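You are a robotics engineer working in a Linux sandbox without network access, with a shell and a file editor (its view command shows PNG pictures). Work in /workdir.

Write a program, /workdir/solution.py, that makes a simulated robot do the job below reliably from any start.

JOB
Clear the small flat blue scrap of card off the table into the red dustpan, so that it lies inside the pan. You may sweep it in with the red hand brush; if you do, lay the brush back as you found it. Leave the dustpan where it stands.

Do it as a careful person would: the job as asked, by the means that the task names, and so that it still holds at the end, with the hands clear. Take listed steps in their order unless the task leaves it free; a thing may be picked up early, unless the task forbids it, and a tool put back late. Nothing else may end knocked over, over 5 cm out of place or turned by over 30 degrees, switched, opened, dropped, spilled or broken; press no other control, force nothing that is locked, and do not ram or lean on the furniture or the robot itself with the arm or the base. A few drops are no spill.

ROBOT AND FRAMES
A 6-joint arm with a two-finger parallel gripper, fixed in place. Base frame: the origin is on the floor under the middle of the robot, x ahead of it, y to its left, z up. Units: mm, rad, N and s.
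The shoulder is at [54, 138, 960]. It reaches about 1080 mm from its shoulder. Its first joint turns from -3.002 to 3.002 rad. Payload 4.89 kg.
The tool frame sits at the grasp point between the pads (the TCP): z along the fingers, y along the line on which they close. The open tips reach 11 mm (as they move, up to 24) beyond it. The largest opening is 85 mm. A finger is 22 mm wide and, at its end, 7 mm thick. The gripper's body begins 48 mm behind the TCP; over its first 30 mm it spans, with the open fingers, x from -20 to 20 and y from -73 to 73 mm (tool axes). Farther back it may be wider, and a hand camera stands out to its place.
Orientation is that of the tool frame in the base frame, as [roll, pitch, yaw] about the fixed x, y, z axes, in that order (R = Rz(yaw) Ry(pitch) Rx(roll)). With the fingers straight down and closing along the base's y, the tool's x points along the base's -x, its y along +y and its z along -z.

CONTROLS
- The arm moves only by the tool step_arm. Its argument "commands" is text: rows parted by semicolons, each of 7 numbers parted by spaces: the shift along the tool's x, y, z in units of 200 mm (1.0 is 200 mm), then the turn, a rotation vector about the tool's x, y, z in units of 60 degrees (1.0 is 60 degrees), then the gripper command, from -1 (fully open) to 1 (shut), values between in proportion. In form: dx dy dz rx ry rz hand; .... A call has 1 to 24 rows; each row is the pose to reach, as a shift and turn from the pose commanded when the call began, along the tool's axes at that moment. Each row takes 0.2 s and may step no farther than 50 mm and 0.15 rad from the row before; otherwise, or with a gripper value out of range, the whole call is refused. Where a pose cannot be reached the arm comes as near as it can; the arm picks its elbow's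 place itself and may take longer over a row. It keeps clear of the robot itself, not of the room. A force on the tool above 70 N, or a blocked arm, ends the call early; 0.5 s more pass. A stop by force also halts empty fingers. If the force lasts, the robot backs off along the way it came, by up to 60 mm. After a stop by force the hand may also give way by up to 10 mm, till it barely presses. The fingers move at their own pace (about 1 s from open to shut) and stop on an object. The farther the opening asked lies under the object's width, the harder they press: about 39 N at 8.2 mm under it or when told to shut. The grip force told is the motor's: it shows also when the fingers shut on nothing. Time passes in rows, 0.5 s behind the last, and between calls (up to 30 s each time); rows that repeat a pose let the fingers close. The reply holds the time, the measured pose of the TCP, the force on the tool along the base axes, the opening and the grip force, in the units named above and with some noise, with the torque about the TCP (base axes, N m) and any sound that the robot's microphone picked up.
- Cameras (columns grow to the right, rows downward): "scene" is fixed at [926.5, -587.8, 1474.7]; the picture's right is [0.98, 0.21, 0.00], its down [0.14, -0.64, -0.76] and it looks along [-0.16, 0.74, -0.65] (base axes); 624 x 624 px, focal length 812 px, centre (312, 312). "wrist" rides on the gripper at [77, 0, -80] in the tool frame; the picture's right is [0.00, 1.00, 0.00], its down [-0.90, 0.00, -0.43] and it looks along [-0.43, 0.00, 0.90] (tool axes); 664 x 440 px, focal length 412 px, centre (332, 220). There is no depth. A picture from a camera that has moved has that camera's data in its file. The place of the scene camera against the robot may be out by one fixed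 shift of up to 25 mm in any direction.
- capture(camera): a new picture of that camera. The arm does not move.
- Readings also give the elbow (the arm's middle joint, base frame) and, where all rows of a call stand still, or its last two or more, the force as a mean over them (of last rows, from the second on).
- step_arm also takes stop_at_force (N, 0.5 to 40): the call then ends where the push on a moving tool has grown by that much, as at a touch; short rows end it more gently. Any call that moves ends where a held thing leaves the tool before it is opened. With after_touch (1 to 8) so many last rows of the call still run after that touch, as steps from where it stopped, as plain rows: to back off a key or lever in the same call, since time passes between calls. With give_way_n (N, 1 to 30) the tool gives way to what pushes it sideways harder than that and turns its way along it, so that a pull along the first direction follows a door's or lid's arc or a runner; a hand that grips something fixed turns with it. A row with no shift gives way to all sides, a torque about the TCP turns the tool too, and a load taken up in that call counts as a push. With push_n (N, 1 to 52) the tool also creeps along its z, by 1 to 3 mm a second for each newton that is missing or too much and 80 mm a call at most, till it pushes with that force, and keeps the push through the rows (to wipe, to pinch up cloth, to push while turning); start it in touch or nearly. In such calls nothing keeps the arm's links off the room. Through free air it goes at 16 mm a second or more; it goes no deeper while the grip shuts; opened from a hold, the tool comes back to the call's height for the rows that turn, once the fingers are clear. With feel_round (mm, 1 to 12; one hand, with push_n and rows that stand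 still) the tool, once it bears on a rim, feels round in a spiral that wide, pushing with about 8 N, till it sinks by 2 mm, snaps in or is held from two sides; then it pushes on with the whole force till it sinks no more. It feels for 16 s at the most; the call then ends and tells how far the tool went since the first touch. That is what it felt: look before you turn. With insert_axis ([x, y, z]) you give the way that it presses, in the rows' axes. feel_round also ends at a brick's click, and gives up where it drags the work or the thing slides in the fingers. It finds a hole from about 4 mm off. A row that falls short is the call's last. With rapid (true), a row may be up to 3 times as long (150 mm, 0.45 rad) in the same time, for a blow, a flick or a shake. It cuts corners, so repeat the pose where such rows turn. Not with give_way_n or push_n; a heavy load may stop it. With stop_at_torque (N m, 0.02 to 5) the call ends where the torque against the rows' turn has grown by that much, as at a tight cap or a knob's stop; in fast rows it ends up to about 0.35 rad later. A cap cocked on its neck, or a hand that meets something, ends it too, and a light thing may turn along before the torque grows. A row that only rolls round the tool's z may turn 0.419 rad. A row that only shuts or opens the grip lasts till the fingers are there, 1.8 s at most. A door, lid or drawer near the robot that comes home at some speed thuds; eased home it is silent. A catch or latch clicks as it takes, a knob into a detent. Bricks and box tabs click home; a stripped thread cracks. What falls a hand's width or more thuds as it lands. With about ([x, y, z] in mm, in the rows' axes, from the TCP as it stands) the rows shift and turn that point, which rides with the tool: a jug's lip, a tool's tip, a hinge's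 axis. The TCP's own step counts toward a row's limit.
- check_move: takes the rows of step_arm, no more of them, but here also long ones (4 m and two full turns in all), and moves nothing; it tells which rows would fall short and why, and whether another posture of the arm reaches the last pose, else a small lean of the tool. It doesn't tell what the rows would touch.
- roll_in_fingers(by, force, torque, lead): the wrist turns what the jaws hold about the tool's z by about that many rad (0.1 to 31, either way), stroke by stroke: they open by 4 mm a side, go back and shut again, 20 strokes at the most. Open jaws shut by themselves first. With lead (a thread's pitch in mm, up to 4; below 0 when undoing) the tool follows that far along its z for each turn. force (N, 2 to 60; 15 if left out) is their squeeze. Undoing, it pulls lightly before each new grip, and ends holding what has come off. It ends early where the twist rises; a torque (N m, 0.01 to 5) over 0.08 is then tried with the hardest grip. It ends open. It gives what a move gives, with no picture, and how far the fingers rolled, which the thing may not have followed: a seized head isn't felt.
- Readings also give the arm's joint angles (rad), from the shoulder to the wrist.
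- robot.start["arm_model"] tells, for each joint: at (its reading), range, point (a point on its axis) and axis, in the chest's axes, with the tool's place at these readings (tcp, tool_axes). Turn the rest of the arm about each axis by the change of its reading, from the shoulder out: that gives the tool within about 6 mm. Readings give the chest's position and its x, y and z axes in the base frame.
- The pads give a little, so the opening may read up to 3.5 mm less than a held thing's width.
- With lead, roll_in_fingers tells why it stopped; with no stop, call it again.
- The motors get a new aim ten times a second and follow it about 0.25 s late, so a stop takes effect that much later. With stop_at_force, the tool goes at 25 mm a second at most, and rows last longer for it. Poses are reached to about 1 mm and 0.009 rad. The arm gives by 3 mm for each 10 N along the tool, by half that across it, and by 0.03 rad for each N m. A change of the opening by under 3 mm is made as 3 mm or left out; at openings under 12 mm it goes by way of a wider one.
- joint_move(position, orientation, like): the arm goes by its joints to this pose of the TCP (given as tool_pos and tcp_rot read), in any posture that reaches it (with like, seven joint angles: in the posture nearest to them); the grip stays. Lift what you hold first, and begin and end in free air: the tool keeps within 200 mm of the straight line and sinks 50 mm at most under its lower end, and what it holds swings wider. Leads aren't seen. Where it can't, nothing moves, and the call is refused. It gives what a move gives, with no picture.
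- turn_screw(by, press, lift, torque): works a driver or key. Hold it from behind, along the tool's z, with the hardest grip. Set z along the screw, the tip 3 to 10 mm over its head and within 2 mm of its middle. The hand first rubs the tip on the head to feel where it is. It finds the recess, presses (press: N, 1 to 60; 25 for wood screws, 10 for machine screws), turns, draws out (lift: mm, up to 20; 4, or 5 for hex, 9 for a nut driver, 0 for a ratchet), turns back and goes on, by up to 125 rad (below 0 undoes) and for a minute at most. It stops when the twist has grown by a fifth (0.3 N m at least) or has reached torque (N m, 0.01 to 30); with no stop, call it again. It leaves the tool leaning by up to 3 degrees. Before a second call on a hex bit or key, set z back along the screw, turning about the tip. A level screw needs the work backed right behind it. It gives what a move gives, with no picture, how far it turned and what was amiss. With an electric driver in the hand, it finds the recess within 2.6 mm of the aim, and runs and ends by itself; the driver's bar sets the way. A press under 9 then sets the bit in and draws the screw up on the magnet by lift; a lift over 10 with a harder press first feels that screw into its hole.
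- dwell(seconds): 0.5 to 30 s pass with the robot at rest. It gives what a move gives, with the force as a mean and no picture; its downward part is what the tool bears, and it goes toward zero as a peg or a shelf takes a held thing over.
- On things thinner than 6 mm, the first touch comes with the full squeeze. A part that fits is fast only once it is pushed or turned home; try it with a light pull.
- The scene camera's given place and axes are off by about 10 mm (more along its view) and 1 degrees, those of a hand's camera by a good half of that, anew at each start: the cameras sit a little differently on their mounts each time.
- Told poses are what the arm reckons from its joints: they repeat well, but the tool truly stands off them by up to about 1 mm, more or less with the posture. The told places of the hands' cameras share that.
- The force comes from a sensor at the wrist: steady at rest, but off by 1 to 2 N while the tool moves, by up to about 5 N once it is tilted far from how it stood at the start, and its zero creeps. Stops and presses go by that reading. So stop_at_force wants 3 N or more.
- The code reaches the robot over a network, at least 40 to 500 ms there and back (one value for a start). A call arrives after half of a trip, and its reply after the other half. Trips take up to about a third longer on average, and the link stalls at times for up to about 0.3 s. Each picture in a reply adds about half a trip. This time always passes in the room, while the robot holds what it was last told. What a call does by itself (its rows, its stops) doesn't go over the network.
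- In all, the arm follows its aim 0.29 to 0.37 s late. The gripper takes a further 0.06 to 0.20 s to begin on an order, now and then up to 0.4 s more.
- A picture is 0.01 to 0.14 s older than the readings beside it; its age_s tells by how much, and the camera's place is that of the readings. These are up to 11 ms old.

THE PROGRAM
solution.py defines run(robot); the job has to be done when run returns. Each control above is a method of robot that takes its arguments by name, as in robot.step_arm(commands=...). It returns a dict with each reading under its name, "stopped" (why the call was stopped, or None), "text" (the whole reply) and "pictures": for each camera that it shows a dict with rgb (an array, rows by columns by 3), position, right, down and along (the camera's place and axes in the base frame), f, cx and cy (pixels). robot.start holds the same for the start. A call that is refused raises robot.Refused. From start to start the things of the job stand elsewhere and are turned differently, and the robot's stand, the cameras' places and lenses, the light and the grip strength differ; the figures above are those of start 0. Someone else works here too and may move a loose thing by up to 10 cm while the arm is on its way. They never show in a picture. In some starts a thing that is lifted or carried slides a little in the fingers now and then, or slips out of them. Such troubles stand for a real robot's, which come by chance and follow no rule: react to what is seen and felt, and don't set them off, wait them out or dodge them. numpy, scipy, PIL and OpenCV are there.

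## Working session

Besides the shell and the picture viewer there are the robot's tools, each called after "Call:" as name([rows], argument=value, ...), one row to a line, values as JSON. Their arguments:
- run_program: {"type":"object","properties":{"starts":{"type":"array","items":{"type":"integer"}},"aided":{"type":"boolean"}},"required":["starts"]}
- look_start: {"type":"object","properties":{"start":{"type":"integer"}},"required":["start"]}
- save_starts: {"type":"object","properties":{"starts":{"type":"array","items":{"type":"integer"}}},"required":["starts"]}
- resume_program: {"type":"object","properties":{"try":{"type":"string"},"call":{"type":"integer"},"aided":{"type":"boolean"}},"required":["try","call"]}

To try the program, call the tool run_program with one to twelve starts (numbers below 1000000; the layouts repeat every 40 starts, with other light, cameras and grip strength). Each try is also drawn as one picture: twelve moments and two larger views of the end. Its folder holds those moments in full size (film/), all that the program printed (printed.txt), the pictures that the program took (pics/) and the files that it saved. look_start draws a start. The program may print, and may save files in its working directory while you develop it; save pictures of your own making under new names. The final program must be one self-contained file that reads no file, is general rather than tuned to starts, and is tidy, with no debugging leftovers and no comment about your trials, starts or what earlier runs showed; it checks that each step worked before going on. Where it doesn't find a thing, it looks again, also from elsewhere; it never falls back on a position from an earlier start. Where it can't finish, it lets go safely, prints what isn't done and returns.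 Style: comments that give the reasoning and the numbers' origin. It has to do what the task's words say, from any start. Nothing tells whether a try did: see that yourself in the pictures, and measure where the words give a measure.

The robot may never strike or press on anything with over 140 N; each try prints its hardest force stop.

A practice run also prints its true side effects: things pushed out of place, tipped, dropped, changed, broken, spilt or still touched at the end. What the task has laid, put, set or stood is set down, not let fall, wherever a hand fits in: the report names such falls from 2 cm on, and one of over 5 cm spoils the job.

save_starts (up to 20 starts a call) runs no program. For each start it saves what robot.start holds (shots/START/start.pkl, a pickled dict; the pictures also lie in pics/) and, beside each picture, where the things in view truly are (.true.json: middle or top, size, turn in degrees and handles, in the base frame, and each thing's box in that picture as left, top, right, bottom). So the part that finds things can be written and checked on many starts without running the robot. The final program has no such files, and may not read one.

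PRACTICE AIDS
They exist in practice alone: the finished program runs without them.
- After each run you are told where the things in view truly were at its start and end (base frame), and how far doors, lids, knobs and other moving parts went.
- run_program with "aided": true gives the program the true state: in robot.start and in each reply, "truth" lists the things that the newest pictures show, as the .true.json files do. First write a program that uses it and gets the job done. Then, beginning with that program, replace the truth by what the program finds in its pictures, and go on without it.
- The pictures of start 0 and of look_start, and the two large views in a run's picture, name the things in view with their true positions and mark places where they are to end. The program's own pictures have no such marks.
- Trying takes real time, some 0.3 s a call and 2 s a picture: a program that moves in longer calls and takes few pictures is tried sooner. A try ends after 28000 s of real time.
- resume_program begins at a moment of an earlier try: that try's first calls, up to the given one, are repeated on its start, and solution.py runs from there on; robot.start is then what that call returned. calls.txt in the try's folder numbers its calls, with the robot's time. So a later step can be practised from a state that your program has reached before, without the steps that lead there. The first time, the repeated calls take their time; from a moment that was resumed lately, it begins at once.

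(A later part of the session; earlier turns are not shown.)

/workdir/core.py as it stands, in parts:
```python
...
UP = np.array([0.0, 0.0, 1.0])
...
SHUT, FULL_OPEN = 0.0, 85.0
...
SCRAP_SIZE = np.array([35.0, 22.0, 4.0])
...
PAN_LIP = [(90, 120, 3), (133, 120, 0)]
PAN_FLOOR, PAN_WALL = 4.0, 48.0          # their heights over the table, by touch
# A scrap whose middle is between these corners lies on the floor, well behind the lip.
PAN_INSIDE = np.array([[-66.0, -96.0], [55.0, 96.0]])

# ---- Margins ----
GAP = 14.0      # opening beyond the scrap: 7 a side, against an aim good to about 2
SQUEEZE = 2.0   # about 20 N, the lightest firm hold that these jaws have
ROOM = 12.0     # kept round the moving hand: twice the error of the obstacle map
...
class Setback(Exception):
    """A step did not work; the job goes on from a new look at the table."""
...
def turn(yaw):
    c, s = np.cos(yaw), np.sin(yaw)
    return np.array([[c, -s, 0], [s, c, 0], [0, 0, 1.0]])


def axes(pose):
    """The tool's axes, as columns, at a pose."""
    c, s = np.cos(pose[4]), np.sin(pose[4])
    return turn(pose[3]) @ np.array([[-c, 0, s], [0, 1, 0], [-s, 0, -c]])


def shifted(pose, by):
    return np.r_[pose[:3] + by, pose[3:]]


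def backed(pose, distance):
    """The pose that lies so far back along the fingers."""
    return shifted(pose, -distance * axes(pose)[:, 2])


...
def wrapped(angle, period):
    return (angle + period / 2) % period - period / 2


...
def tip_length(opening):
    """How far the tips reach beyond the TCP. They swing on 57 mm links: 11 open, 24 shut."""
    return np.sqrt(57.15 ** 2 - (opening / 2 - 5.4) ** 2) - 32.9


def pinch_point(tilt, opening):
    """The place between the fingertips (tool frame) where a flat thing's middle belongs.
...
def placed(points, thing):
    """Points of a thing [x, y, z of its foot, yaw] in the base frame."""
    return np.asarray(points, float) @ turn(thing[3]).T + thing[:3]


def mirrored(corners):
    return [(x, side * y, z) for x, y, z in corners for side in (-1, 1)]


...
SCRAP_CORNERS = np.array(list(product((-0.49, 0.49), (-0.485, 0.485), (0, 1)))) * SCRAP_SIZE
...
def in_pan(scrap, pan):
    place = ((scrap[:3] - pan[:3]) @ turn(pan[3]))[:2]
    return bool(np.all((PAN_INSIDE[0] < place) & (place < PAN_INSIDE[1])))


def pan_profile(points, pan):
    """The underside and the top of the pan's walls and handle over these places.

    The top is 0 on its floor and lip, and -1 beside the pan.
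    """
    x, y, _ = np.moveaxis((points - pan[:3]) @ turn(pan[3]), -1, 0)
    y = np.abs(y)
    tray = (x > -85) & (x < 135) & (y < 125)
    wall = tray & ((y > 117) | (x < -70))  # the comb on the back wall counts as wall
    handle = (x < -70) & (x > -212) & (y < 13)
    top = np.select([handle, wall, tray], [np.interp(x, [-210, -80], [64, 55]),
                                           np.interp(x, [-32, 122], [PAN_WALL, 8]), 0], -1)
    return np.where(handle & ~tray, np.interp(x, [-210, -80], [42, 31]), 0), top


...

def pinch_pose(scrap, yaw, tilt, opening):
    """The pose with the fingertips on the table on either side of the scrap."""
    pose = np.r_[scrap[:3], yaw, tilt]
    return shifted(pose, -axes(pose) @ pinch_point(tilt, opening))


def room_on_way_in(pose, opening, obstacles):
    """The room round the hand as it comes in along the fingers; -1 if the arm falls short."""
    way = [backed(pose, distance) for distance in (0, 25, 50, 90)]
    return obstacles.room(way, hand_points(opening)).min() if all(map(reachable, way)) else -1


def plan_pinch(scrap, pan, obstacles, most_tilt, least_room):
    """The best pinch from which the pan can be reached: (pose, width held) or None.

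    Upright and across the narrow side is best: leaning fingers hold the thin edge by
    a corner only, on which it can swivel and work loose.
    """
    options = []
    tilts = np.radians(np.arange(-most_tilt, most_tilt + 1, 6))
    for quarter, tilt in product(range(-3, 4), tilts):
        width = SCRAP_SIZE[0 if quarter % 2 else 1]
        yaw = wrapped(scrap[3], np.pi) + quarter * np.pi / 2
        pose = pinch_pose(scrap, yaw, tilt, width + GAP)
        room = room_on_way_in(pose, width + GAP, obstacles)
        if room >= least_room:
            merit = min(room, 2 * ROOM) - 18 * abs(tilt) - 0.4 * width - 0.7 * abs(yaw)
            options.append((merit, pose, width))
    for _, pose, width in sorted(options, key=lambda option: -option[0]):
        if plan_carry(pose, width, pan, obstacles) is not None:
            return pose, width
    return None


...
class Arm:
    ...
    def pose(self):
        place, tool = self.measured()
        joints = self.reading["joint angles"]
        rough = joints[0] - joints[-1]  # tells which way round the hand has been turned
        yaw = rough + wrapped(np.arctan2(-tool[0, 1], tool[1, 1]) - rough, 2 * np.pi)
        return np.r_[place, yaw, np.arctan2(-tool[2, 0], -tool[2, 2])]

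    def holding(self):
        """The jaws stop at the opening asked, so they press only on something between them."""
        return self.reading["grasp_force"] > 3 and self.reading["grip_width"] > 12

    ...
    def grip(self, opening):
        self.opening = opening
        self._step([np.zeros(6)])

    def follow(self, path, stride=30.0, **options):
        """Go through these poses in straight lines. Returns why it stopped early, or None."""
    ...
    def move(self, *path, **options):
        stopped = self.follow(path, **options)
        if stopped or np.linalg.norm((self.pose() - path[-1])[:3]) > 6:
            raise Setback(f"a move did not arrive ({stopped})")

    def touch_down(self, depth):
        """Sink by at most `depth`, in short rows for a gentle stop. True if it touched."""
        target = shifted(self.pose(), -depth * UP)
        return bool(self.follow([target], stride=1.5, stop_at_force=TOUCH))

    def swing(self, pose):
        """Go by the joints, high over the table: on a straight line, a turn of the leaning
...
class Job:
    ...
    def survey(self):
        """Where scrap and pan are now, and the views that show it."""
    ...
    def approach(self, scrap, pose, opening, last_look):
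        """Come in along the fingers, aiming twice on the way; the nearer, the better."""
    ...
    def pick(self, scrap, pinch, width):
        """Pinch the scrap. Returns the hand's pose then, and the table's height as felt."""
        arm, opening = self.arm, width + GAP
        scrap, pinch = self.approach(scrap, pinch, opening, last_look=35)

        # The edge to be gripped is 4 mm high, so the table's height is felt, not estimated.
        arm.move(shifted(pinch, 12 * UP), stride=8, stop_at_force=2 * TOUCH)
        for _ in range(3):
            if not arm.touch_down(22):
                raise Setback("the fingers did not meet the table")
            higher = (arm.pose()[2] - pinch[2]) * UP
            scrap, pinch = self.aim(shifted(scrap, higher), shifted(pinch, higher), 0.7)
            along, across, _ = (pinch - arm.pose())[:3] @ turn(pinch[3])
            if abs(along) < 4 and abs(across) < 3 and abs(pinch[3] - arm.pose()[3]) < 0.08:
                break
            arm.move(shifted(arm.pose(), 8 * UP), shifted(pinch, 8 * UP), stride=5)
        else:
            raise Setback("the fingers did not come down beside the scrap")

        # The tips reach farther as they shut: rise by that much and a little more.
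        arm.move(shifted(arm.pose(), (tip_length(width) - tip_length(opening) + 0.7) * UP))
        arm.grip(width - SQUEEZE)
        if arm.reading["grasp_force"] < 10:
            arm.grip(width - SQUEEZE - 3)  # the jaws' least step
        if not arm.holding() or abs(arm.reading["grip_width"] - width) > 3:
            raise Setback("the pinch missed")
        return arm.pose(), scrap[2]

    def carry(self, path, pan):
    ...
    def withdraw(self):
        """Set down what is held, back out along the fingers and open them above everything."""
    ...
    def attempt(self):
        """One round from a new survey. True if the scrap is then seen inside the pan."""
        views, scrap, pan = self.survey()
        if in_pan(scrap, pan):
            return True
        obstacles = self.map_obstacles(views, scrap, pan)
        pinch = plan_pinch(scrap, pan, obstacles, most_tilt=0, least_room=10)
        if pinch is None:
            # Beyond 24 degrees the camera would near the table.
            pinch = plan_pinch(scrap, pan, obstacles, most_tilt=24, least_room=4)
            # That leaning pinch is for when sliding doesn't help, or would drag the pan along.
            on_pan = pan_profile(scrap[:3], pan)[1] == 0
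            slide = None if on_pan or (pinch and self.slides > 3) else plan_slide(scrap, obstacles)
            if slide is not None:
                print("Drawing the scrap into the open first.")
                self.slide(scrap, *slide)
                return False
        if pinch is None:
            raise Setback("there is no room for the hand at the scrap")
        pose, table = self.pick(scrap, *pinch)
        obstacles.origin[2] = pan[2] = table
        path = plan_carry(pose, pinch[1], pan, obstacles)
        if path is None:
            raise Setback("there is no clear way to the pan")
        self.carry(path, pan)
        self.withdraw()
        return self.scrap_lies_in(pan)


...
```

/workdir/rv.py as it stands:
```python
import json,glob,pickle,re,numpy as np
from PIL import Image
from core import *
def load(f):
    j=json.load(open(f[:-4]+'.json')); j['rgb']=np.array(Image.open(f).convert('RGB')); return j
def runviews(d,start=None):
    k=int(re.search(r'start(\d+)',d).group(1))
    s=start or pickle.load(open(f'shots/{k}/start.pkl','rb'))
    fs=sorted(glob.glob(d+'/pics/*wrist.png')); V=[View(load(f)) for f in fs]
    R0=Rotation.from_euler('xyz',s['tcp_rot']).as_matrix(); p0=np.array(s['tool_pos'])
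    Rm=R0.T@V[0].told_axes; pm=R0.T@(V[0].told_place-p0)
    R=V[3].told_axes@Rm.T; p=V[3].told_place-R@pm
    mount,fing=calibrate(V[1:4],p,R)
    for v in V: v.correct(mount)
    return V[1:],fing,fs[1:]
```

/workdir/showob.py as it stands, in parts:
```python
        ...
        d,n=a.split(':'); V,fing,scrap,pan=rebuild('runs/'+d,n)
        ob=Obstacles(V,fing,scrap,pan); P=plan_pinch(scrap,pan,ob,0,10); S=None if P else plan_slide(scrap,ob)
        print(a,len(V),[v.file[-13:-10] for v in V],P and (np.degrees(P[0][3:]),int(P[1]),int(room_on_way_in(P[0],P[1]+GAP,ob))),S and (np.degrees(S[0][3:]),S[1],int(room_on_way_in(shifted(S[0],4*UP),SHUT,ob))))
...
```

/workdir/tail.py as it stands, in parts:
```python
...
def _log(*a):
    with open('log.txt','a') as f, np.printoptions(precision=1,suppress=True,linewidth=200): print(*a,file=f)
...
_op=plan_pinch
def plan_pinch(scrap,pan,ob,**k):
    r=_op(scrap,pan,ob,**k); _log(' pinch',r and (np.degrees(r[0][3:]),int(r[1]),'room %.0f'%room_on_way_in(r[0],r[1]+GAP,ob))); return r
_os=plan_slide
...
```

View /workdir/runs/019_start143/film.png

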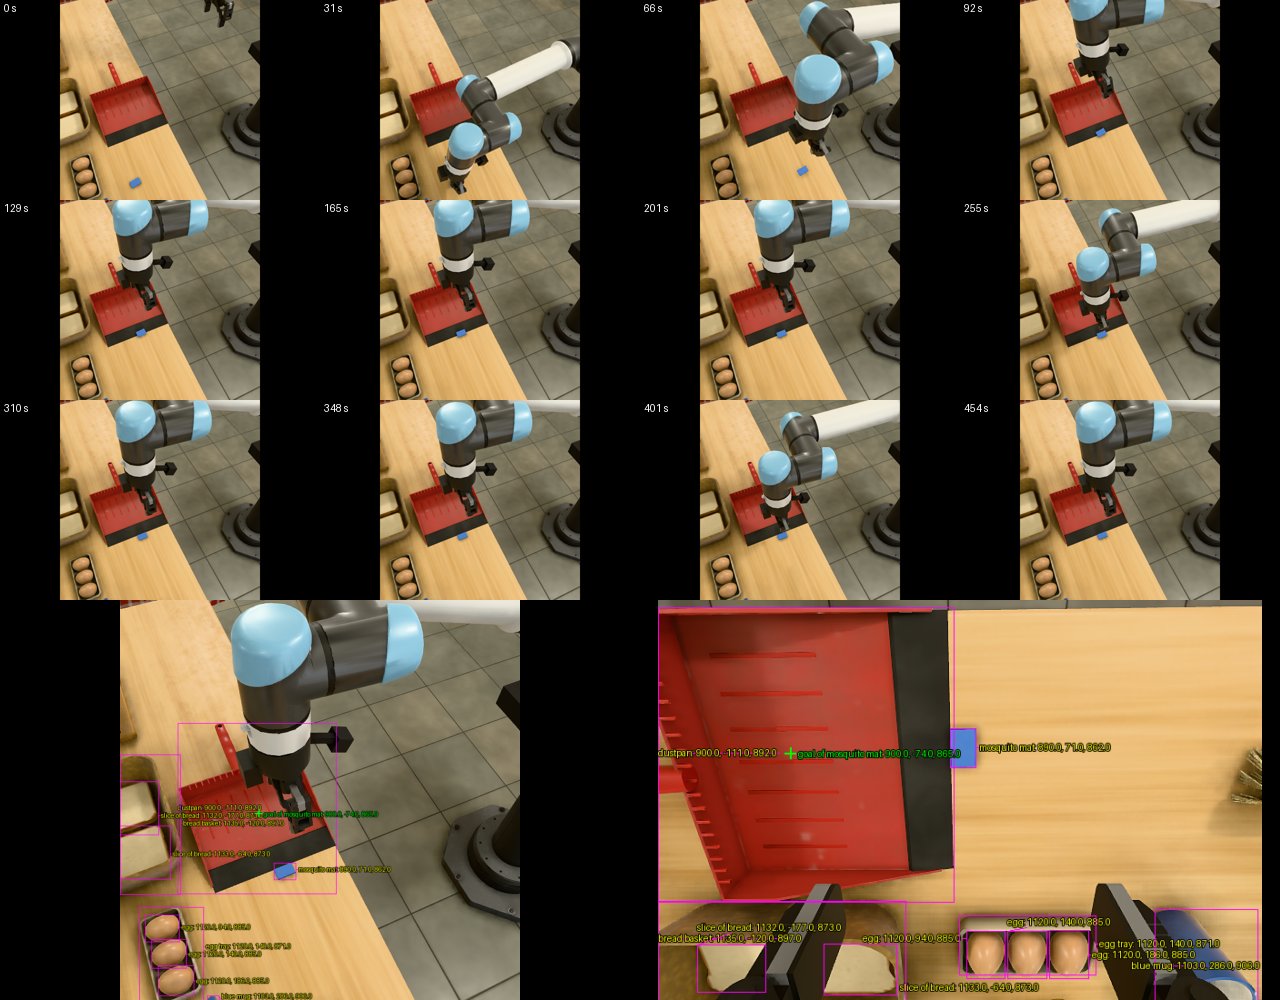

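```bash
cd /workdir && cat > probe7.py <<'EOF'


# PROBE
def _truth(r):
    return [(t.get('name'),t.get('middle') or t.get('top'),t.get('turn') or t.get('turned')) for t in r.get('truth',[]) if 'mat' in str(t.get('name')) or 'dustpan' in str(t.get('name'))]
def run(robot):
    np.set_printoptions(precision=1,suppress=True,linewidth=200)
    job=Job(robot); arm=job.arm
    views,scrap,pan=job.survey()
    print('pan',pan, np.degrees(pan[3])); print(robot.capture(camera='scene')['truth'][:2])
    tilt=np.radians(14)
    def at(x,y=50,z=0): return pinch_pose(np.r_[placed([x,y,z],pan),0],wrapped(pan[3],2*np.pi),tilt,SHUT)
    arm.swing(backed(at(160),150)); arm.grip(SHUT); arm.move(at(160,z=15))
    out=[]
    for x in [160,145,140,136,133,130,127,124,120,115,110,105,100,96,93,90,87,84,80,75,68,60]:
        arm.move(shifted(arm.pose(),0*UP)); p=at(x,z=13); arm.move(np.r_[arm.pose()[:2],p[2:]],p,stride=8)
        arm.touch_down(20); out.append((x,round(float(arm.pose()[2]-at(x)[2]),1),round(arm.reading['force'][2],1)))
    print(out)
    arm.move(backed(arm.pose(),150))
EOF
cat core.py probe7.py > solution.py
```

```text
(no output)
```

Call:
run_program(starts=[2], aided=true)

```text
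start 2: the program ran to its end; ended at 136 s after 80 calls; force stops 0; side effects: none; picture: runs/020_start2/film.png
truly, at the start (base frame, mm): mosquito mat middle [750.0, 155.0, 862.0], turned -158.0 degrees; dustpan top [850.0, -120.0, 865.0], turned 90.0 degrees
truly, at the end (base frame, mm): mosquito mat middle [750.0, 155.0, 862.0], turned -158.0 degrees; dustpan top [850.0, -120.0, 865.0], turned 90.0 degrees; dustpan middle [850.0, -158.0, 892.0], turned 90.0 degrees; bread basket middle [1085.0, -170.0, 897.0], turned -90.0 degrees; egg middle [1070.0, 44.0, 885.0], turned 1.0 degrees; egg middle [1070.0, 90.0, 885.0], turned 1.0 degrees; egg tray middle [1070.0, 90.0, 871.0], turned -90.0 degrees; egg middle [1070.0, 136.0, 885.0], turned -1.0 degrees; blue mug middle [1053.0, 236.0, 906.0], turned -130.0 degrees
truly, parts that move: nutcracker lever turns from -100 (shut) to 6 (open) degrees: -100 at the start, -100 to -100 on the way, -100 at the end
pan [ 847.3 -119.9  863.9    1.6] 90.22634269177205
[{'name': 'mosquito mat', 'centre': [750.0, 155.0, 862.0], 'size': [35.0, 22.0, 4.0], 'yaw': -158.0, 'tilt': 0, 'foot_top_z': [860.0, 864.0]}, {'name': 'dustpan', 'top': [850.0, -120.0, 865.0], 'size': [143.0, 202.0], 'yaw': 90.0}]
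[(160, -4.1, 1.3), (145, -4.1, 1.4), (140, -3.9, 1.3), (136, -3.9, 0.9), (133, -3.4, 1.1), (130, -2.8, 2.7), (127, -2.5, 1.5), (124, -1.8, 1.5), (120, -1.3, 0.8), (115, -0.4, 0.7), (110, 0.5, 0.8), (105, 1.6, 0.2), (100, 2.2, 0.7), (96, 3.1, 1.1), (93, 3.5, 0.7), (90, 2.6, 0.9), (87, 1.8, 0.2), (84, 1.1, 0.2), (80, 0.3, 0.7), (75, 0.3, 2.3), (68, 0.1, 0.4), (60, 0.1, 0.7)]
```

```bash
cd /workdir && cat > probe8.py <<'EOF'


# PROBE
def _tr(robot):
    t=robot.capture(camera='scene')['truth']
    s=[x for x in t if 'mat' in x['name']]; p=[x for x in t if x['name']=='dustpan' and 'top' in x]
    return (s and (s[0]['centre'],s[0]['yaw'],s[0].get('tilt')), p and (p[0]['top'],p[0]['yaw']))
def prof(points,pan):
    x=((points-pan[:3])@turn(pan[3]))[...,0]
    return np.interp(x,[75,93,136],[4,7.5,0])
def run(robot):
    np.set_printoptions(precision=1,suppress=True,linewidth=200)
    job=Job(robot); arm=job.arm
    for x,yawrel,to in [(118,0.3,10),(118,0.3,190),(100,1.0,190),(135,1.4,190),(86,0.6,10),(70,1.4,10),(147,0,10)]:
      for k in range(4):
        try:
            job.withdraw()
            views,scrap,pan=job.survey()
            yaw=wrapped(scrap[3],np.pi)
            pose,table=job.pick(scrap,pinch_pose(scrap,yaw,0,36),22)
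            up=shifted(pose,14*UP); end=np.r_[placed([x,10,0],pan)[:2],up[2],yawrel,0]
            arm.move(up,end,stride=20); arm.grip(36); job.withdraw()
            views,scrap,pan=job.survey()
            print('trial',x,yawrel,to,'seen',(scrap[:3]-pan[:3])@turn(pan[3]),'truth',_tr(robot))
            loc=(scrap[:3]-pan[:3])@turn(pan[3]); shift=turn(pan[3])@[to-loc[0],0,0]
            pose=pinch_pose(scrap,0,np.radians(12),SHUT)
            scrap,pose=job.approach(scrap,pose,SHUT,60)
            arm.move(backed(pose,25),shifted(pose,16*UP),stride=8,stop_at_force=7)
            arm.touch_down(22)
            pressed=shifted(arm.pose(),-3*UP)
            tr=np.linspace(0,1,21)[:,None]*shift; h=prof(scrap[:3]+tr,pan); tr[:,2]=h-h[0]
            F=[]
            for a in range(0,21,5):
                st=arm.follow([shifted(pressed,t) if i else pressed for i,t in list(enumerate(tr))[a:a+5]],stride=4,stop_at_force=30) if False else None
            st=arm.follow([shifted(pressed,t) for t in tr],stride=6,stop_at_force=30)
            print('   ',st,arm.reading['force']); job.withdraw()
            print('    after',_tr(robot)); break
        except Setback as e: print('setback',e)
EOF
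cat core.py probe8.py > solution.py
```

```text
(no output)
```

Call:
run_program(starts=[2,42], aided=true)

```text
start 2: the program ran to its end; ended at 769 s after 598 calls; force stops 0; side effects: mosquito mat is still touched; picture: runs/021_start2/film.png
truly, at the start (base frame, mm): mosquito mat middle [750.0, 155.0, 862.0], turned -158.0 degrees; dustpan top [850.0, -120.0, 865.0], turned 90.0 degrees
truly, at the end (base frame, mm): mosquito mat middle [851.0, -9.0, 862.0], turned 175.0 degrees; dustpan top [844.0, -157.0, 865.0], turned 84.0 degrees; dustpan middle [840.0, -195.0, 892.0], turned 84.0 degrees; egg tray middle [1070.0, 90.0, 871.0], turned -90.0 degrees; egg middle [1070.0, 136.0, 885.0], turned -1.0 degrees; bread basket middle [1085.0, -170.0, 897.0], turned -90.0 degrees; blue mug middle [1053.0, 236.0, 906.0], turned -130.0 degrees; hand brush middle [870.0, 410.0, 899.0], turned -90.0 degrees
truly, parts that move: nutcracker lever turns from -100 (shut) to 6 (open) degrees: -100 at the start, -100 to -100 on the way, -100 at the end; toaster cancel button slides from 0 (shut) to 2 (open) mm: -0 at the start, -0 to -0 on the way, -0 at the end
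setback the scrap has been moved
trial 118 0.3 10 seen [116.7   9.7  14.1] truth (([837.0, -1.0, 865.0], -164.0, 10), ([850.0, -120.0, 865.0], 90.0))
    None [-1.1, 3.5, 7.2]
    after (([840.0, -51.0, 862.0], -178.0, 0), ([849.0, -203.0, 865.0], 88.0))
trial 118 0.3 190 seen [116.4   8.2  15.4] truth (([842.0, -84.0, 865.0], -163.0, 10), ([849.0, -203.0, 865.0], 88.0))
    None [-0.6, -0.4, -0.1]
    after (([847.0, -33.0, 865.0], -168.0, 9), ([844.0, -155.0, 865.0], 84.0))
setback the pinch missed
setback the pinch missed
setback the pinch missed
setback the pinch missed
setback the pinch missed
setback the pinch missed
setback the pinch missed
setback the pinch missed
setback the pinch missed
setback the pinch missed
setback the pinch missed
setback the pinch missed
setback the pinch missed
setback the pinch missed
setback the pinch missed
setback the pinch missed
setback the pinch missed
setback the pinch missed
setback the pinch missed
setback the pinch missed

start 42: the program ran to its end; ended at 756 s after 640 calls; force stops 0; side effects: dustpan was pushed out of place; mosquito mat is still touched; picture: runs/021_start42/film.png
truly, at the start (base frame, mm): mosquito mat middle [750.0, 155.0, 862.0], turned -158.0 degrees; dustpan top [850.0, -120.0, 865.0], turned 90.0 degrees
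truly, at the end (base frame, mm): mosquito mat middle [843.0, -63.0, 862.0], turned -179.0 degrees; dustpan top [856.0, -216.0, 865.0], turned 92.0 degrees; dustpan middle [857.0, -254.0, 892.0], turned 92.0 degrees; slice of bread middle [1083.0, -114.0, 873.0]; egg middle [1070.0, 44.0, 885.0], turned 1.0 degrees; bread basket middle [1085.0, -170.0, 897.0], turned -90.0 degrees; egg middle [1070.0, 90.0, 885.0], turned 1.0 degrees; egg tray middle [1070.0, 90.0, 871.0], turned -90.0 degrees; egg middle [1070.0, 136.0, 885.0], turned -1.0 degrees; blue mug middle [1053.0, 236.0, 906.0], turned -130.0 degrees; hand brush middle [870.0, 410.0, 899.0], turned -90.0 degrees
truly, parts that move: nutcracker lever turns from -100 (shut) to 6 (open) degrees: -100 at the start, -100 to -100 on the way, -100 at the end
setback the scrap has been moved
trial 118 0.3 10 seen [121.1  12.2  17.8] truth (([843.0, -3.0, 865.0], -165.0, 10), ([850.0, -120.0, 865.0], 90.0))
    None [0.0, 3.6, 8.1]
    after (([844.0, -99.0, 865.0], -164.0, 10), ([855.0, -215.0, 865.0], 92.0))
setback the pinch missed
setback the pinch missed
setback the pinch missed
setback the pinch missed
setback the pinch missed
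setback the pinch missed
setback the pinch missed
setback the pinch missed
setback the pinch missed
setback the pinch missed
setback the pinch missed
setback the pinch missed
setback the pinch missed
setback the pinch missed
setback the pinch missed
setback the pinch missed
setback the pinch missed
setback the pinch missed
setback the pinch missed
setback the pinch missed
setback the pinch missed
setback the pinch missed
setback the pinch missed
setback the pinch missed
```

```bash
cd /workdir && python - <<'EOF'
s=open('core.py').read()
def rep(a,b,n=1):
    global s
    assert s.count(a)==n,(a,s.count(a))
    s=s.replace(a,b)
rep('''PAN_FLOOR, PAN_WALL = 4.0, 48.0          # their heights over the table, by touch
''','''PAN_FLOOR, PAN_WALL = 4.0, 48.0          # their heights over the table, by touch
# The lip is a ramp from the table at x = 136 to a crest at 93, 3.5 above the floor. These are
# places x and the rise along x of a scrap that lies there, bridging the foot or the crest.
LIP_SLOPE = ([72, 84, 90, 96, 128, 144], [0, 0.14, 0.14, -0.175, -0.175, 0])
''')
rep('''def mirrored(corners):''','''def relative(points, thing):
    """Points of the base frame in a thing's own frame."""
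    return (points - thing[:3]) @ turn(thing[3])


def mirrored(corners):''')
rep('''    place = ((scrap[:3] - pan[:3]) @ turn(pan[3]))[:2]
    return bool(np.all((PAN_INSIDE[0] < place) & (place < PAN_INSIDE[1])))
''','''    place = relative(scrap[:3], pan)[:2]
    return bool(np.all((PAN_INSIDE[0] < place) & (place < PAN_INSIDE[1])))


def by_lip(scrap, pan):
    """Whether a finger beside the scrap, up to 33 mm from its middle, could land on the lip."""
    x, y, _ = relative(scrap[:3], pan)
    return 55 <= x < 166 and abs(y) < 125
''')
rep("np.moveaxis((points - pan[:3]) @ turn(pan[3]), -1, 0)","np.moveaxis(relative(points, pan), -1, 0)")
rep('''def pinch_pose(scrap, yaw, tilt, opening):
    """The pose with the fingertips on the table on either side of the scrap."""
    pose = np.r_[scrap[:3], yaw, tilt]
    return shifted(pose, -axes(pose) @ pinch_point(tilt, opening))
''','''def pinch_pose(scrap, yaw, tilt, opening, slope=0.0):
    """The pose with the fingertips on the ground, which may slope, on both sides of the scrap."""
    pose = np.r_[scrap[:3], yaw, tilt + slope]
    return shifted(pose, -axes(pose) @ pinch_point(tilt, opening))


def square_pinches(scrap, most_tilt):
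    """Pinches that are square to the scrap's sides, as (pose, width held)."""
    for quarter, tilt in product(range(-3, 4), range(-most_tilt, most_tilt + 1, 6)):
        width = SCRAP_SIZE[0 if quarter % 2 else 1]
        yaw = wrapped(scrap[3], np.pi) + quarter * np.pi / 2
        yield pinch_pose(scrap, yaw, np.radians(tilt), width + GAP), width


def lip_pinches(scrap, pan):
    """Pinches along the lip: across its ramp, one finger would pass over the scrap's edge.

    However the scrap is turned, it either swings square or is held by two corners.
    """
    rise = np.interp(relative(scrap[:3], pan)[0], *LIP_SLOPE)
    for yaw in wrapped(pan[3], np.pi) + np.array([-np.pi, 0, np.pi]):
        width = np.abs(turn(yaw - scrap[3])[:, 1]) @ SCRAP_SIZE
        yield pinch_pose(scrap, yaw, 0, width + GAP, rise * np.cos(yaw - pan[3])), width
''')
rep('''def plan_pinch(scrap, pan, obstacles, most_tilt, least_room):
    """The best pinch from which the pan can be reached: (pose, width held) or None.
''','''def plan_pinch(pinches, pan, obstacles, least_room):
    """The best of these pinches from which the pan can be reached, or None.
''')
rep('''    tilts = np.radians(np.arange(-most_tilt, most_tilt + 1, 6))
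    for quarter, tilt in product(range(-3, 4), tilts):
        width = SCRAP_SIZE[0 if quarter % 2 else 1]
        yaw = wrapped(scrap[3], np.pi) + quarter * np.pi / 2
        pose = pinch_pose(scrap, yaw, tilt, width + GAP)
        room = room_on_way_in(pose, width + GAP, obstacles)
        if room >= least_room:
            merit = min(room, 2 * ROOM) - 18 * abs(tilt) - 0.4 * width - 0.7 * abs(yaw)
''','''    for pose, width in pinches:
        room = room_on_way_in(pose, width + GAP, obstacles)
        if room >= least_room:
            merit = min(room, 2 * ROOM) - 18 * abs(pose[4]) - 0.4 * width - 0.7 * abs(pose[3])
''')
rep('''        # The tips reach farther as they shut: rise by that much and a little more.
        arm.move(shifted(arm.pose(), (tip_length(width) - tip_length(opening) + 0.7) * UP))
        arm.grip(width - SQUEEZE)
        if arm.reading["grasp_force"] < 10:
            arm.grip(width - SQUEEZE - 3)  # the jaws' least step
        if not arm.holding() or abs(arm.reading["grip_width"] - width) > 3:
            raise Setback("the pinch missed")
        return arm.pose(), scrap[2]
''','''        # Shut by the jaws' least steps till they hold. The tips reach farther as they shut,
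        # so the hand rises by that much and a little more.
        landed = arm.pose()
        for span in np.arange(width, SCRAP_SIZE[1] - 5, -3):
            arm.move(shifted(landed, (tip_length(span) - tip_length(opening) + 0.7) * UP))
            arm.grip(span - SQUEEZE)
            if arm.reading["grasp_force"] > 10:
                return arm.pose(), scrap[2]
        raise Setback("the pinch missed")
''')
rep('''        pinch = plan_pinch(scrap, pan, obstacles, most_tilt=0, least_room=10)
        if pinch is None:
            # Beyond 24 degrees the camera would near the table.
            pinch = plan_pinch(scrap, pan, obstacles, most_tilt=24, least_room=4)
            # That leaning pinch is for when sliding doesn't help, or would drag the pan along.
            on_pan = pan_profile(scrap[:3], pan)[1] == 0
''','''        steady = lip_pinches(scrap, pan) if by_lip(scrap, pan) else square_pinches(scrap, 0)
        pinch = plan_pinch(steady, pan, obstacles, least_room=10)
        if pinch is None:
            # Beyond 24 degrees the camera would near the table.
            pinch = plan_pinch(square_pinches(scrap, 24), pan, obstacles, least_room=4)
            # That leaning pinch is for when sliding doesn't help, or would drag the pan along.
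            on_pan = np.any(pan_profile(placed(SCRAP_CORNERS, scrap), pan)[1] == 0)
''')
open('core.py','w').write(s)
t=open('tail.py').read()
t=t.replace('''def plan_pinch(scrap,pan,ob,**k):
    r=_op(scrap,pan,ob,**k)''','''def plan_pinch(scrap,pan,ob,**k):
    r=_op(scrap,pan,ob,**k)''')
open('tail.py','w').write(t)
o=open('showob.py').read().replace("plan_pinch(scrap,pan,ob,0,10)","plan_pinch(lip_pinches(scrap,pan) if by_lip(scrap,pan) else square_pinches(scrap,0),pan,ob,10)")
open('showob.py','w').write(o)
EOF
awk 'length>100' core.py
cat > probe9.py <<'EOF'


# PROBE
def _tr(robot):
    t=robot.capture(camera='scene')['truth']
    s=[x for x in t if 'mat' in x['name']]; p=[x for x in t if x['name']=='dustpan' and 'top' in x]
    if not (s and p): return s and s[0]['centre']
    P=np.r_[p[0]['top'],np.radians(p[0]['yaw'])]
    return 'rel %s yaw %.0f tilt %s pan %s'%(relative(np.array(s[0]['centre']),P).round(),s[0]['yaw']-p[0]['yaw'],s[0].get('tilt'),(p[0]['top'][:2],p[0]['yaw']))
def run(robot):
    np.set_printoptions(precision=1,suppress=True,linewidth=200)
    job=Job(robot); arm=job.arm
    rng=np.random.default_rng(int(abs(robot.start['pictures']['wrist']['f'])*1000))
    xs=rng.permutation([72,84,92,100,112,124,132,140,150])[:6]+rng.uniform(-2,2,6)
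    for x in xs:
      for k in range(3):
        try:
            job.withdraw()
            views,scrap,pan=job.survey()
            yaw=wrapped(scrap[3],np.pi)
            pose,table=job.pick(scrap,pinch_pose(scrap,yaw,0,36),22)
            up=shifted(pose,14*UP); end=np.r_[placed([x,rng.uniform(0,40),0],pan)[:2],up[2],rng.uniform(-1.57,1.57),0]
            arm.move(up,end,stride=30); arm.grip(36); job.withdraw(); break
        except Setback as e: print('(setup)',str(e)[:40])
      print('trial',_tr(robot)); _log('TRIAL')
      for k in range(4):
        try:
            job.withdraw()
            if job.attempt(): print('   done',k+1,_tr(robot)); break
        except Setback as e: print('   setback',str(e)[:70])
      else: print('FAILED',_tr(robot)); return
EOF
cat core.py tail.py probe9.py > solution.py
```

```text
(no output)
```

Call:
run_program(starts=[2,11,42], aided=true)

```text
start 2: the program ran to its end; ended at 396 s after 296 calls; force stops 0; side effects: none; picture: runs/022_start2/film.png
truly, at the start (base frame, mm): mosquito mat middle [750.0, 155.0, 862.0], turned -158.0 degrees; dustpan top [850.0, -120.0, 865.0], turned 90.0 degrees
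truly, at the end (base frame, mm): mosquito mat middle [810.0, 13.0, 863.0], turned 172.0 degrees; dustpan top [850.0, -120.0, 865.0], turned 90.0 degrees; dustpan middle [850.0, -158.0, 892.0], turned 90.0 degrees; egg tray middle [1070.0, 90.0, 871.0], turned -90.0 degrees; egg middle [1070.0, 136.0, 885.0], turned -1.0 degrees; blue mug middle [1053.0, 236.0, 906.0], turned -130.0 degrees; bread basket middle [1085.0, -170.0, 897.0], turned -90.0 degrees; hand brush middle [870.0, 410.0, 899.0], turned -90.0 degrees
truly, parts that move: nutcracker lever turns from -100 (shut) to 6 (open) degrees: -100 at the start, -100 to -100 on the way, -100 at the end; toaster cancel button slides from 0 (shut) to 2 (open) mm: -0 at the start, -0 to -0 on the way, -0 at the end; toaster browning dial turns from 0 (shut) to 250 (open) degrees: 100 at the start, 100 to 100 on the way, 100 at the end
(setup) the scrap has been moved
trial rel [113.  28.   1.] yaw 59 tilt 10 pan ([850.0, -120.0], 90.0)
   setback the scrap has been moved
   done 2 rel [9. 3. 1.] yaw 58 tilt 0 pan ([850.0, -120.0], 90.0)
trial rel [72.  2.  1.] yaw -253 tilt 0 pan ([850.0, -120.0], 90.0)
   setback a move did not arrive (stopped in row 2: the held thing left the tool;
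   done 2 rel [5. 3. 1.] yaw -253 tilt 0 pan ([850.0, -120.0], 90.0)
trial rel [133.  40.  -2.] yaw 82 tilt 7 pan ([850.0, -120.0], 90.0)
   setback the fingers did not meet the table
   setback the fingers did not meet the table
   setback the fingers did not meet the table
   setback the fingers did not meet the table
FAILED rel [133.  40.  -2.] yaw 82 tilt 7 pan ([850.0, -120.0], 90.0)

start 11: the program ran to its end; ended at 694 s after 522 calls; force stops 0; side effects: none; picture: runs/022_start11/film.png
truly, at the start (base frame, mm): mosquito mat middle [790.0, 100.0, 862.0], turned 82.0 degrees; dustpan top [893.0, -139.0, 865.0], turned 87.0 degrees
truly, at the end (base frame, mm): mosquito mat middle [892.0, -106.0, 866.0], turned -2.0 degrees; dustpan top [899.0, -141.0, 865.0], turned 87.0 degrees; dustpan middle [897.0, -179.0, 892.0], turned 87.0 degrees; bread basket middle [1135.0, -120.0, 897.0], turned -90.0 degrees; slice of bread middle [1132.0, -177.0, 873.0]; slice of bread middle [1133.0, -64.0, 873.0]; egg middle [1120.0, 94.0, 885.0], turned 1.0 degrees; egg middle [1120.0, 140.0, 885.0], turned 1.0 degrees; egg tray middle [1120.0, 140.0, 871.0], turned -90.0 degrees
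truly, parts that move: nutcracker lever turns from -100 (shut) to 6 (open) degrees: -100 at the start, -100 to -100 on the way, -100 at the end; toaster browning dial turns from 0 (shut) to 250 (open) degrees: 100 at the start, 100 to 100 on the way, 100 at the end; toaster cancel button slides from 0 (shut) to 2 (open) mm: -0 at the start, -0 to -0 on the way, -0 at the end
(setup) the scrap has been moved
trial rel [111.  30.   1.] yaw -118 tilt 10 pan ([893.0, -139.0], 87.0)
   done 1 rel [3. 5. 1.] yaw -119 tilt 0 pan ([893.0, -139.0], 87.0)
trial rel [78.  7.  3.] yaw -67 tilt 6 pan ([893.0, -139.0], 87.0)
   done 1 rel [11.  7.  1.] yaw -39 tilt 0 pan ([893.0, -139.0], 87.0)
(setup) the scrap and the dustpan were not both 
(setup) the scrap and the dustpan were not both 
(setup) the scrap and the dustpan were not both 
trial rel [11.  7.  1.] yaw -39 tilt 0 pan ([893.0, -139.0], 87.0)
   done 1 rel [11.  7.  1.] yaw -39 tilt 0 pan ([893.0, -139.0], 87.0)
trial rel [98. 42.  3.] yaw -95 tilt 10 pan ([893.0, -139.0], 87.0)
   done 1 rel [2. 5. 1.] yaw -91 tilt 0 pan ([893.0, -139.0], 87.0)
trial rel [137.  16.  -2.] yaw -67 tilt 5 pan ([893.0, -139.0], 87.0)
   setback the pinch missed
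   setback a move did not arrive (stopped in row 3: the held thing left the tool;
   setback the pinch missed
   done 4 rel [4. 3. 1.] yaw -64 tilt 0 pan ([899.0, -141.0], 87.0)
(setup) the scrap and the dustpan were not both 
trial rel [86. 18.  3.] yaw -90 tilt 11 pan ([899.0, -141.0], 87.0)
   setback a move did not arrive (stopped in row 8: the held thing left the tool;
   done 2 rel [35.  9.  1.] yaw -89 tilt 0 pan ([899.0, -141.0], 87.0)

start 42: the program ran to its end; ended at 566 s after 460 calls; force stops 0; side effects: mosquito mat does not stay where it was left; picture: runs/022_start42/film.png
truly, at the start (base frame, mm): mosquito mat middle [750.0, 155.0, 862.0], turned -158.0 degrees; dustpan top [850.0, -120.0, 865.0], turned 90.0 degrees
truly, at the end (base frame, mm): mosquito mat middle [845.0, -22.0, 868.0], turned 179.0 degrees; dustpan top [849.0, -121.0, 865.0], turned 90.0 degrees; dustpan middle [849.0, -159.0, 892.0], turned 90.0 degrees; egg middle [1070.0, 44.0, 885.0], turned 1.0 degrees; egg middle [1070.0, 90.0, 885.0], turned 1.0 degrees; egg tray middle [1070.0, 90.0, 871.0], turned -90.0 degrees; slice of bread middle [1083.0, -114.0, 873.0]; egg middle [1070.0, 136.0, 885.0], turned -1.0 degrees; bread basket middle [1085.0, -170.0, 897.0], turned -90.0 degrees; blue mug middle [1053.0, 236.0, 906.0], turned -130.0 degrees; hand brush middle [870.0, 410.0, 899.0], turned -90.0 degrees; milk bottle middle [1180.0, 280.0, 954.0], turned -100.0 degrees
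truly, parts that move: nutcracker lever turns from -100 (shut) to 6 (open) degrees: -100 at the start, -100 to -100 on the way, -100 at the end; toaster cancel button slides from 0 (shut) to 2 (open) mm: -0 at the start, -0 to -0 on the way, -0 at the end
trial rel [114.  21.   1.] yaw 58 tilt 10 pan ([850.0, -120.0], 90.0)
   setback the fingers did not meet the table
   done 2 rel [ 5. -5.  1.] yaw 57 tilt 0 pan ([850.0, -120.0], 90.0)
trial rel [70. -6.  1.] yaw -247 tilt 0 pan ([850.0, -120.0], 90.0)
   done 1 rel [11. -3.  1.] yaw -248 tilt 0 pan ([850.0, -120.0], 90.0)
trial rel [134.  35.  -2.] yaw 83 tilt 7 pan ([850.0, -120.0], 90.0)
   done 1 rel [-1. -4.  1.] yaw 85 tilt 0 pan ([850.0, -120.0], 90.0)
trial rel [102.   8.   3.] yaw -251 tilt 10 pan ([850.0, -120.0], 90.0)
   done 1 rel [ 5. -5.  1.] yaw -251 tilt 0 pan ([850.0, -120.0], 90.0)
trial rel [141.  11.  -2.] yaw 84 tilt 3 pan ([850.0, -120.0], 90.0)
   done 1 rel [ 8. -4.  1.] yaw 86 tilt 0 pan ([850.0, -120.0], 90.0)
trial rel [92. -1.  4.] yaw -262 tilt 10 pan ([850.0, -120.0], 90.0)
   setback a move did not arrive (stopped in row 3: the held thing left the tool;
   setback the pinch missed
   setback the fingers did not meet the table
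   setback the fingers did not meet the table
FAILED rel [99.  4.  3.] yaw 89 tilt 10 pan ([849.0, -121.0], 90.0)
```

```bash
cd /workdir && grep -v held runs/022_start2/log.txt | tail -22 | cut -c1-130; echo; grep -v held runs/022_start42/log.txt | tail -36| cut -c1-130; echo;  awk '/TRIAL/{n++} n==5' runs/022_start11/log.txt | cut -c1-130 | head -75
```

```text
 pinch (array([-89.9,   5.3]), 36, 'room 45')
  grip (np.float64(50.21495899483726),) 50.8 0.1
  aim [809.5  22.6 874.6 171.7] off [  0.7  -0.9 -90.3  -5.1  -0.1]
  aim [810.   22.4 871.3 171.8] off [ -0.6  -4.2 -38.1   0.1  -0.1]
  grip (85.0,) 84.8 0.1
t 319.4 scrap [809.1  15.6 874.2 168.3] pan [ 847.7 -120.   863.8   90.1] mount [ 2.4 -4.8 -6.9]
 pinch (array([-89.9,   5.2]), 38, 'room 44')
  grip (np.float64(52.76128390119441),) 52.8 0.2
  aim [809.5  22.4 874.5 171.9] off [  0.7  -1.  -89.5   3.7  -0. ]
  aim [809.   21.5 870.4 172.2] off [ -1.2  -4.5 -38.8   0.   -0.1]
  grip (85.0,) 84.8 0.1
t 349.4 scrap [809.1  15.4 873.7 177.4] pan [ 846.8 -119.8  864.3   90.1] mount [ 2.4 -4.8 -6.9]
 pinch (array([-89.9,   5.5]), 35, 'room 45')
  grip (np.float64(49.991176319265186),) 50.1 0.0
  aim [809.5  21.9 873.9 172.2] off [  0.8  -1.7 -90.   -4.9   0.1]
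  aim [810.1  22.1 870.8 171.7] off [  0.3  -3.  -37.6  -0.7  -0.2]
  grip (85.0,) 84.8 0.0
t 379.8 scrap [809.4  15.7 873.6 177.4] pan [ 846.8 -120.1  863.7   90.1] mount [ 2.4 -4.8 -6.9]
 pinch (array([-89.9,   5.1]), 36, 'room 45')
  grip (np.float64(50.00041238849534),) 50.1 0.1
  aim [809.5  22.2 874.6 171.9] off [  0.2  -1.3 -88.5  -5.5   0.1]
  aim [810.2  21.9 870.7 171.9] off [  0.1  -3.2 -38.6  -0.3  -0.2]

TRIAL
t 443.8 scrap [ 850.9  -22.5  873.4 -177.5] pan [ 854.4 -120.8  858.5   89.8] mount [-0.3  0.9 -0.4]
 pinch (array([ 89.8, -10. ]), 35, 'room 65')
  grip (np.float64(49.990329594157025),) 50.4 0.0
  aim [ 850.6  -25.9  875.4 -172.7] off [ -0.4 -19.6 -87.1   4.8  -0.3]
  aim [ 850.6  -26.6  871.6 -172.2] off [  0.3  -6.2 -37.5   0.3   0.2]
  aim [ 850.8  -26.2  868.3 -173.7] off [-0.2  0.1  0.6 -1.1  0.2]
  grip (np.float64(33.990329594157025),) 35.1 34.5
 picked t 457.8 [850.7 -22.9 891.2  94.8 -10.2] 35.1 34.5 [0.4, 0.0, 0.6]
 carry to [ 854.5 -112.2  906.2   94.8  -10.2] lift max 15
  grip (85.0,) 85.3 0.1
t 471.4 scrap [ 849.2  -26.1  874.7 -172.8] pan [ 853.9 -120.6  859.5   90. ] mount [-0.3  0.9 -0.4]
 pinch (array([90. , -5.5]), 37, 'room 65')
  grip (np.float64(51.48995655890339),) 51.2 0.0
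  aim [ 850.8  -23.9  876.  -174.6] off [  2.8  -6.3 -88.3  -1.9   0.1]
  aim [ 850.6  -23.8  871.7 -175.4] off [  0.3  -3.2 -39.1  -0.7   0.3]
  aim [ 850.6  -23.5  867.8 -175.1] off [-0.9  0.2  0.4  0.5 -0.2]
  grip (np.float64(35.48995655890339),) 34.1 3.8
  grip (np.float64(32.48995655890339),) 30.7 2.9
  grip (np.float64(29.489956558903387),) 29.9 0.0
  grip (np.float64(26.489956558903387),) 26.5 1.2
  grip (np.float64(23.489956558903387),) 23.9 1.8
  grip (np.float64(20.489956558903387),) 18.5 2.5
  grip (np.float64(17.489956558903387),) 17.2 2.0
  grip (85.0,) 85.3 0.0
t 517.8 scrap [844.6 -18.3 875.9 177.5] pan [ 853.1 -121.2  859.7   90.1] mount [-0.3  0.9 -0.4]
 pinch (array([-89.9,  10. ]), 35, 'room 65')
  grip (np.float64(49.937990135862115),) 50.4 0.1
  aim [843.4 -15.3 878.9 177.6] off [ -1.8 -13.3 -85.9   0.1   0.1]
  aim [843.  -15.6 875.2 180.9] off [ -0.4  -6.5 -38.1   3.4   0.1]
  grip (85.0,) 85.3 0.1
t 549.4 scrap [843.2 -23.7 875.1 176.2] pan [ 853.1 -121.4  859.7   90.1] mount [-0.3  0.9 -0.4]
 pinch (array([-89.9,  10. ]), 36, 'room 63')
  grip (np.float64(50.4154942025071),) 50.4 0.1
  aim [843.1 -16.  878.4 180.6] off [ -0.5  -7.9 -85.5   4.6   0.1]
  aim [842.5 -15.7 874.9 178.1] off [  1.   -5.5 -37.7  -2.3  -0.1]

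TRIAL
t 408.5 scrap [ 885.9   -1.6  861.7 -158.4] pan [ 889.4 -143.   856.3   87. ] mount [ -3.   -2.4 -12.3]
 pinch (array([87. , -1.9]), 40, 'room 58')
  grip (np.float64(54.98268112335498),) 55.2 0.1
  aim [ 884.1   -1.   859.6 -157. ] off [ -1.3  -2.2 -92.8   1.5   0.1]
  aim [ 883.9   -0.   859.4 -160.9] off [ -0.3  -0.1 -34.3  -4.1   0. ]
  aim [ 883.6    0.5  859.7 -159.1] off [-1.  -0.2 -1.3  1.6  0. ]
  grip (np.float64(38.98268112335498),) 39.6 1.9
  grip (np.float64(35.98268112335498),) 36.0 0.1
  grip (np.float64(32.98268112335498),) 33.6 0.9
  held 429.7 34.0 1.2 None
  grip (np.float64(29.98268112335498),) 30.8 1.8
  held 432.3 30.8 1.6 None
  grip (np.float64(26.98268112335498),) 27.2 2.6
  held 434.9 27.2 2.8 None
  grip (np.float64(23.98268112335498),) 23.6 5.2
  held 437.2 23.6 5.8 None
  grip (np.float64(20.98268112335498),) 21.2 0.0
  held 440.6 21.2 0.9 None
  grip (np.float64(17.98268112335498),) 16.4 0.0
  held 444.6 16.4 0.0 None
  grip (85.0,) 85.2 0.0
t 456.6 scrap [ 878.3    1.8  862.9 -156.6] pan [ 891.5 -143.9  860.4   86.7] mount [ -3.   -2.4 -12.3]
 pinch (array([86.7,  0. ]), 41, 'room 49')
  grip (np.float64(55.15271022586925),) 55.2 0.1
  aim [ 883.    -0.6  859.9 -155.6] off [  4.9  -2.5 -92.9   0.9   0.1]
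  aim [ 882.6    0.8  859.  -155.2] off [ -0.6   1.1 -35.8   0.8  -0.4]
  aim [ 882.2    0.9  859.4 -155.3] off [ 0.1  0.4 -1.5 -0.4  0.1]
  grip (np.float64(39.15271022586925),) 41.2 32.5
 picked t 475.2 [882.5   0.7 883.8  88.4  -0.1] 41.2 32.5 [0.0, 0.4, -0.2]
 carry to [ 892.1 -133.9  898.8   88.4   -0.1] lift max 15
  grip (85.0,) 84.8 0.1
t 490.8 scrap [ 878.     2.   861.  -157.5] pan [ 891.5 -144.2  859.5   86.6] mount [ -3.   -2.4 -12.3]
 pinch (array([86.6,  0. ]), 41, 'room 48')
  grip (np.float64(55.09399722527844),) 54.8 0.0
  aim [ 882.4   -0.   858.8 -155.4] off [  4.4  -1.1 -91.5   1.9   0.1]
  aim [ 882.4    1.1  858.8 -155.5] off [ -0.6   0.4 -34.5   0.3   0. ]
  aim [ 882.1    1.1  859.6 -156. ] off [-0.2 -0.5 -1.3 -0.7  0. ]
  grip (np.float64(39.09399722527844),) 40.8 5.0
  grip (np.float64(36.09399722527844),) 41.6 1.2
  grip (np.float64(33.09399722527844),) 31.2 0.3
  held 514.3 31.6 1.5 None
  grip (np.float64(30.093997225278443),) 27.2 1.4
  held 516.5 27.2 1.7 None
  grip (np.float64(27.093997225278443),) 27.2 2.5
  held 518.5 27.6 2.7 None
  grip (np.float64(24.093997225278443),) 22.0 0.1
  held 521.4 22.4 0.6 None
  grip (np.float64(21.093997225278443),) 21.6 0.0
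  held 524.2 22.0 0.9 None
  grip (np.float64(18.093997225278443),) 17.2 0.9
  held 526.4 16.8 0.2 None
  grip (np.float64(15.093997225278443),) 12.8 2.4
  held 529.2 14.8 0.1 stopped in row 4: the held thing left the too
  held 531.4 14.8 0.1 None
  grip (85.0,) 85.2 0.1
t 542.8 scrap [ 878.4    4.4  862.1 -156.8] pan [ 895.  -145.6  860.1   86.3] mount [ -3.   -2.4 -12.3]
 pinch (array([86.3,  0. ]), 41, 'room 46')
  grip (np.float64(55.16767578510113),) 55.2 0.1
  aim [ 882.7    1.7  859.6 -156.3] off [  3.9  -2.3 -92.3   0.8  -0.2]
  aim [ 882.7    3.   859.3 -155.7] off [  0.2   1.1 -35.1   0.5   0.3]
  aim [ 882.4    3.3  859.1 -156.3] off [-0.1  0.2 -1.  -0.2  0.4]
  grip (np.float64(39.16767578510113),) 41.2 17.3
 picked t 561.0 [882.3   2.9 883.2  87.   -0.3] 41.2 17.3 [0.2, 0.4, 0.3]
 carry to [ 895.6 -135.7  898.2   87.    -0.3] lift max 15
  grip (np.float64(53.16767578510113),) 52.8 0.0
 set t 572.8 [ 896.6 -136.2  887.    87.1   -0.1]
  grip (85.0,) 84.8 0.1
t 615.7 scrap [ 899.1 -136.9  862.  -157.6] pan [ 895.3 -145.6  861.5   86.5] mount [ -3.   -2.4 -12.3]
  grip (36.0,) 36.0 0.1
  aim [ 895.3 -138.2  862.5 -157.9] off [ -4.1  -1.5 -90.3  -0.2   0. ]
  aim [ 896.2 -137.2  861.7 -157.8] off [  0.6   1.1 -35.7  -0.1  -0.1]
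  aim [ 895.8 -136.9  862.3 -157.8] off [-0.2  0.3 -1.2 -0.1  0. ]
  grip (np.float64(20.0),) 22.0 17.6
 picked t 632.5 [ 896.  -137.   888.    22.3    0.1] 22.0 17.6 [0.0, 0.2, -0.2]
```

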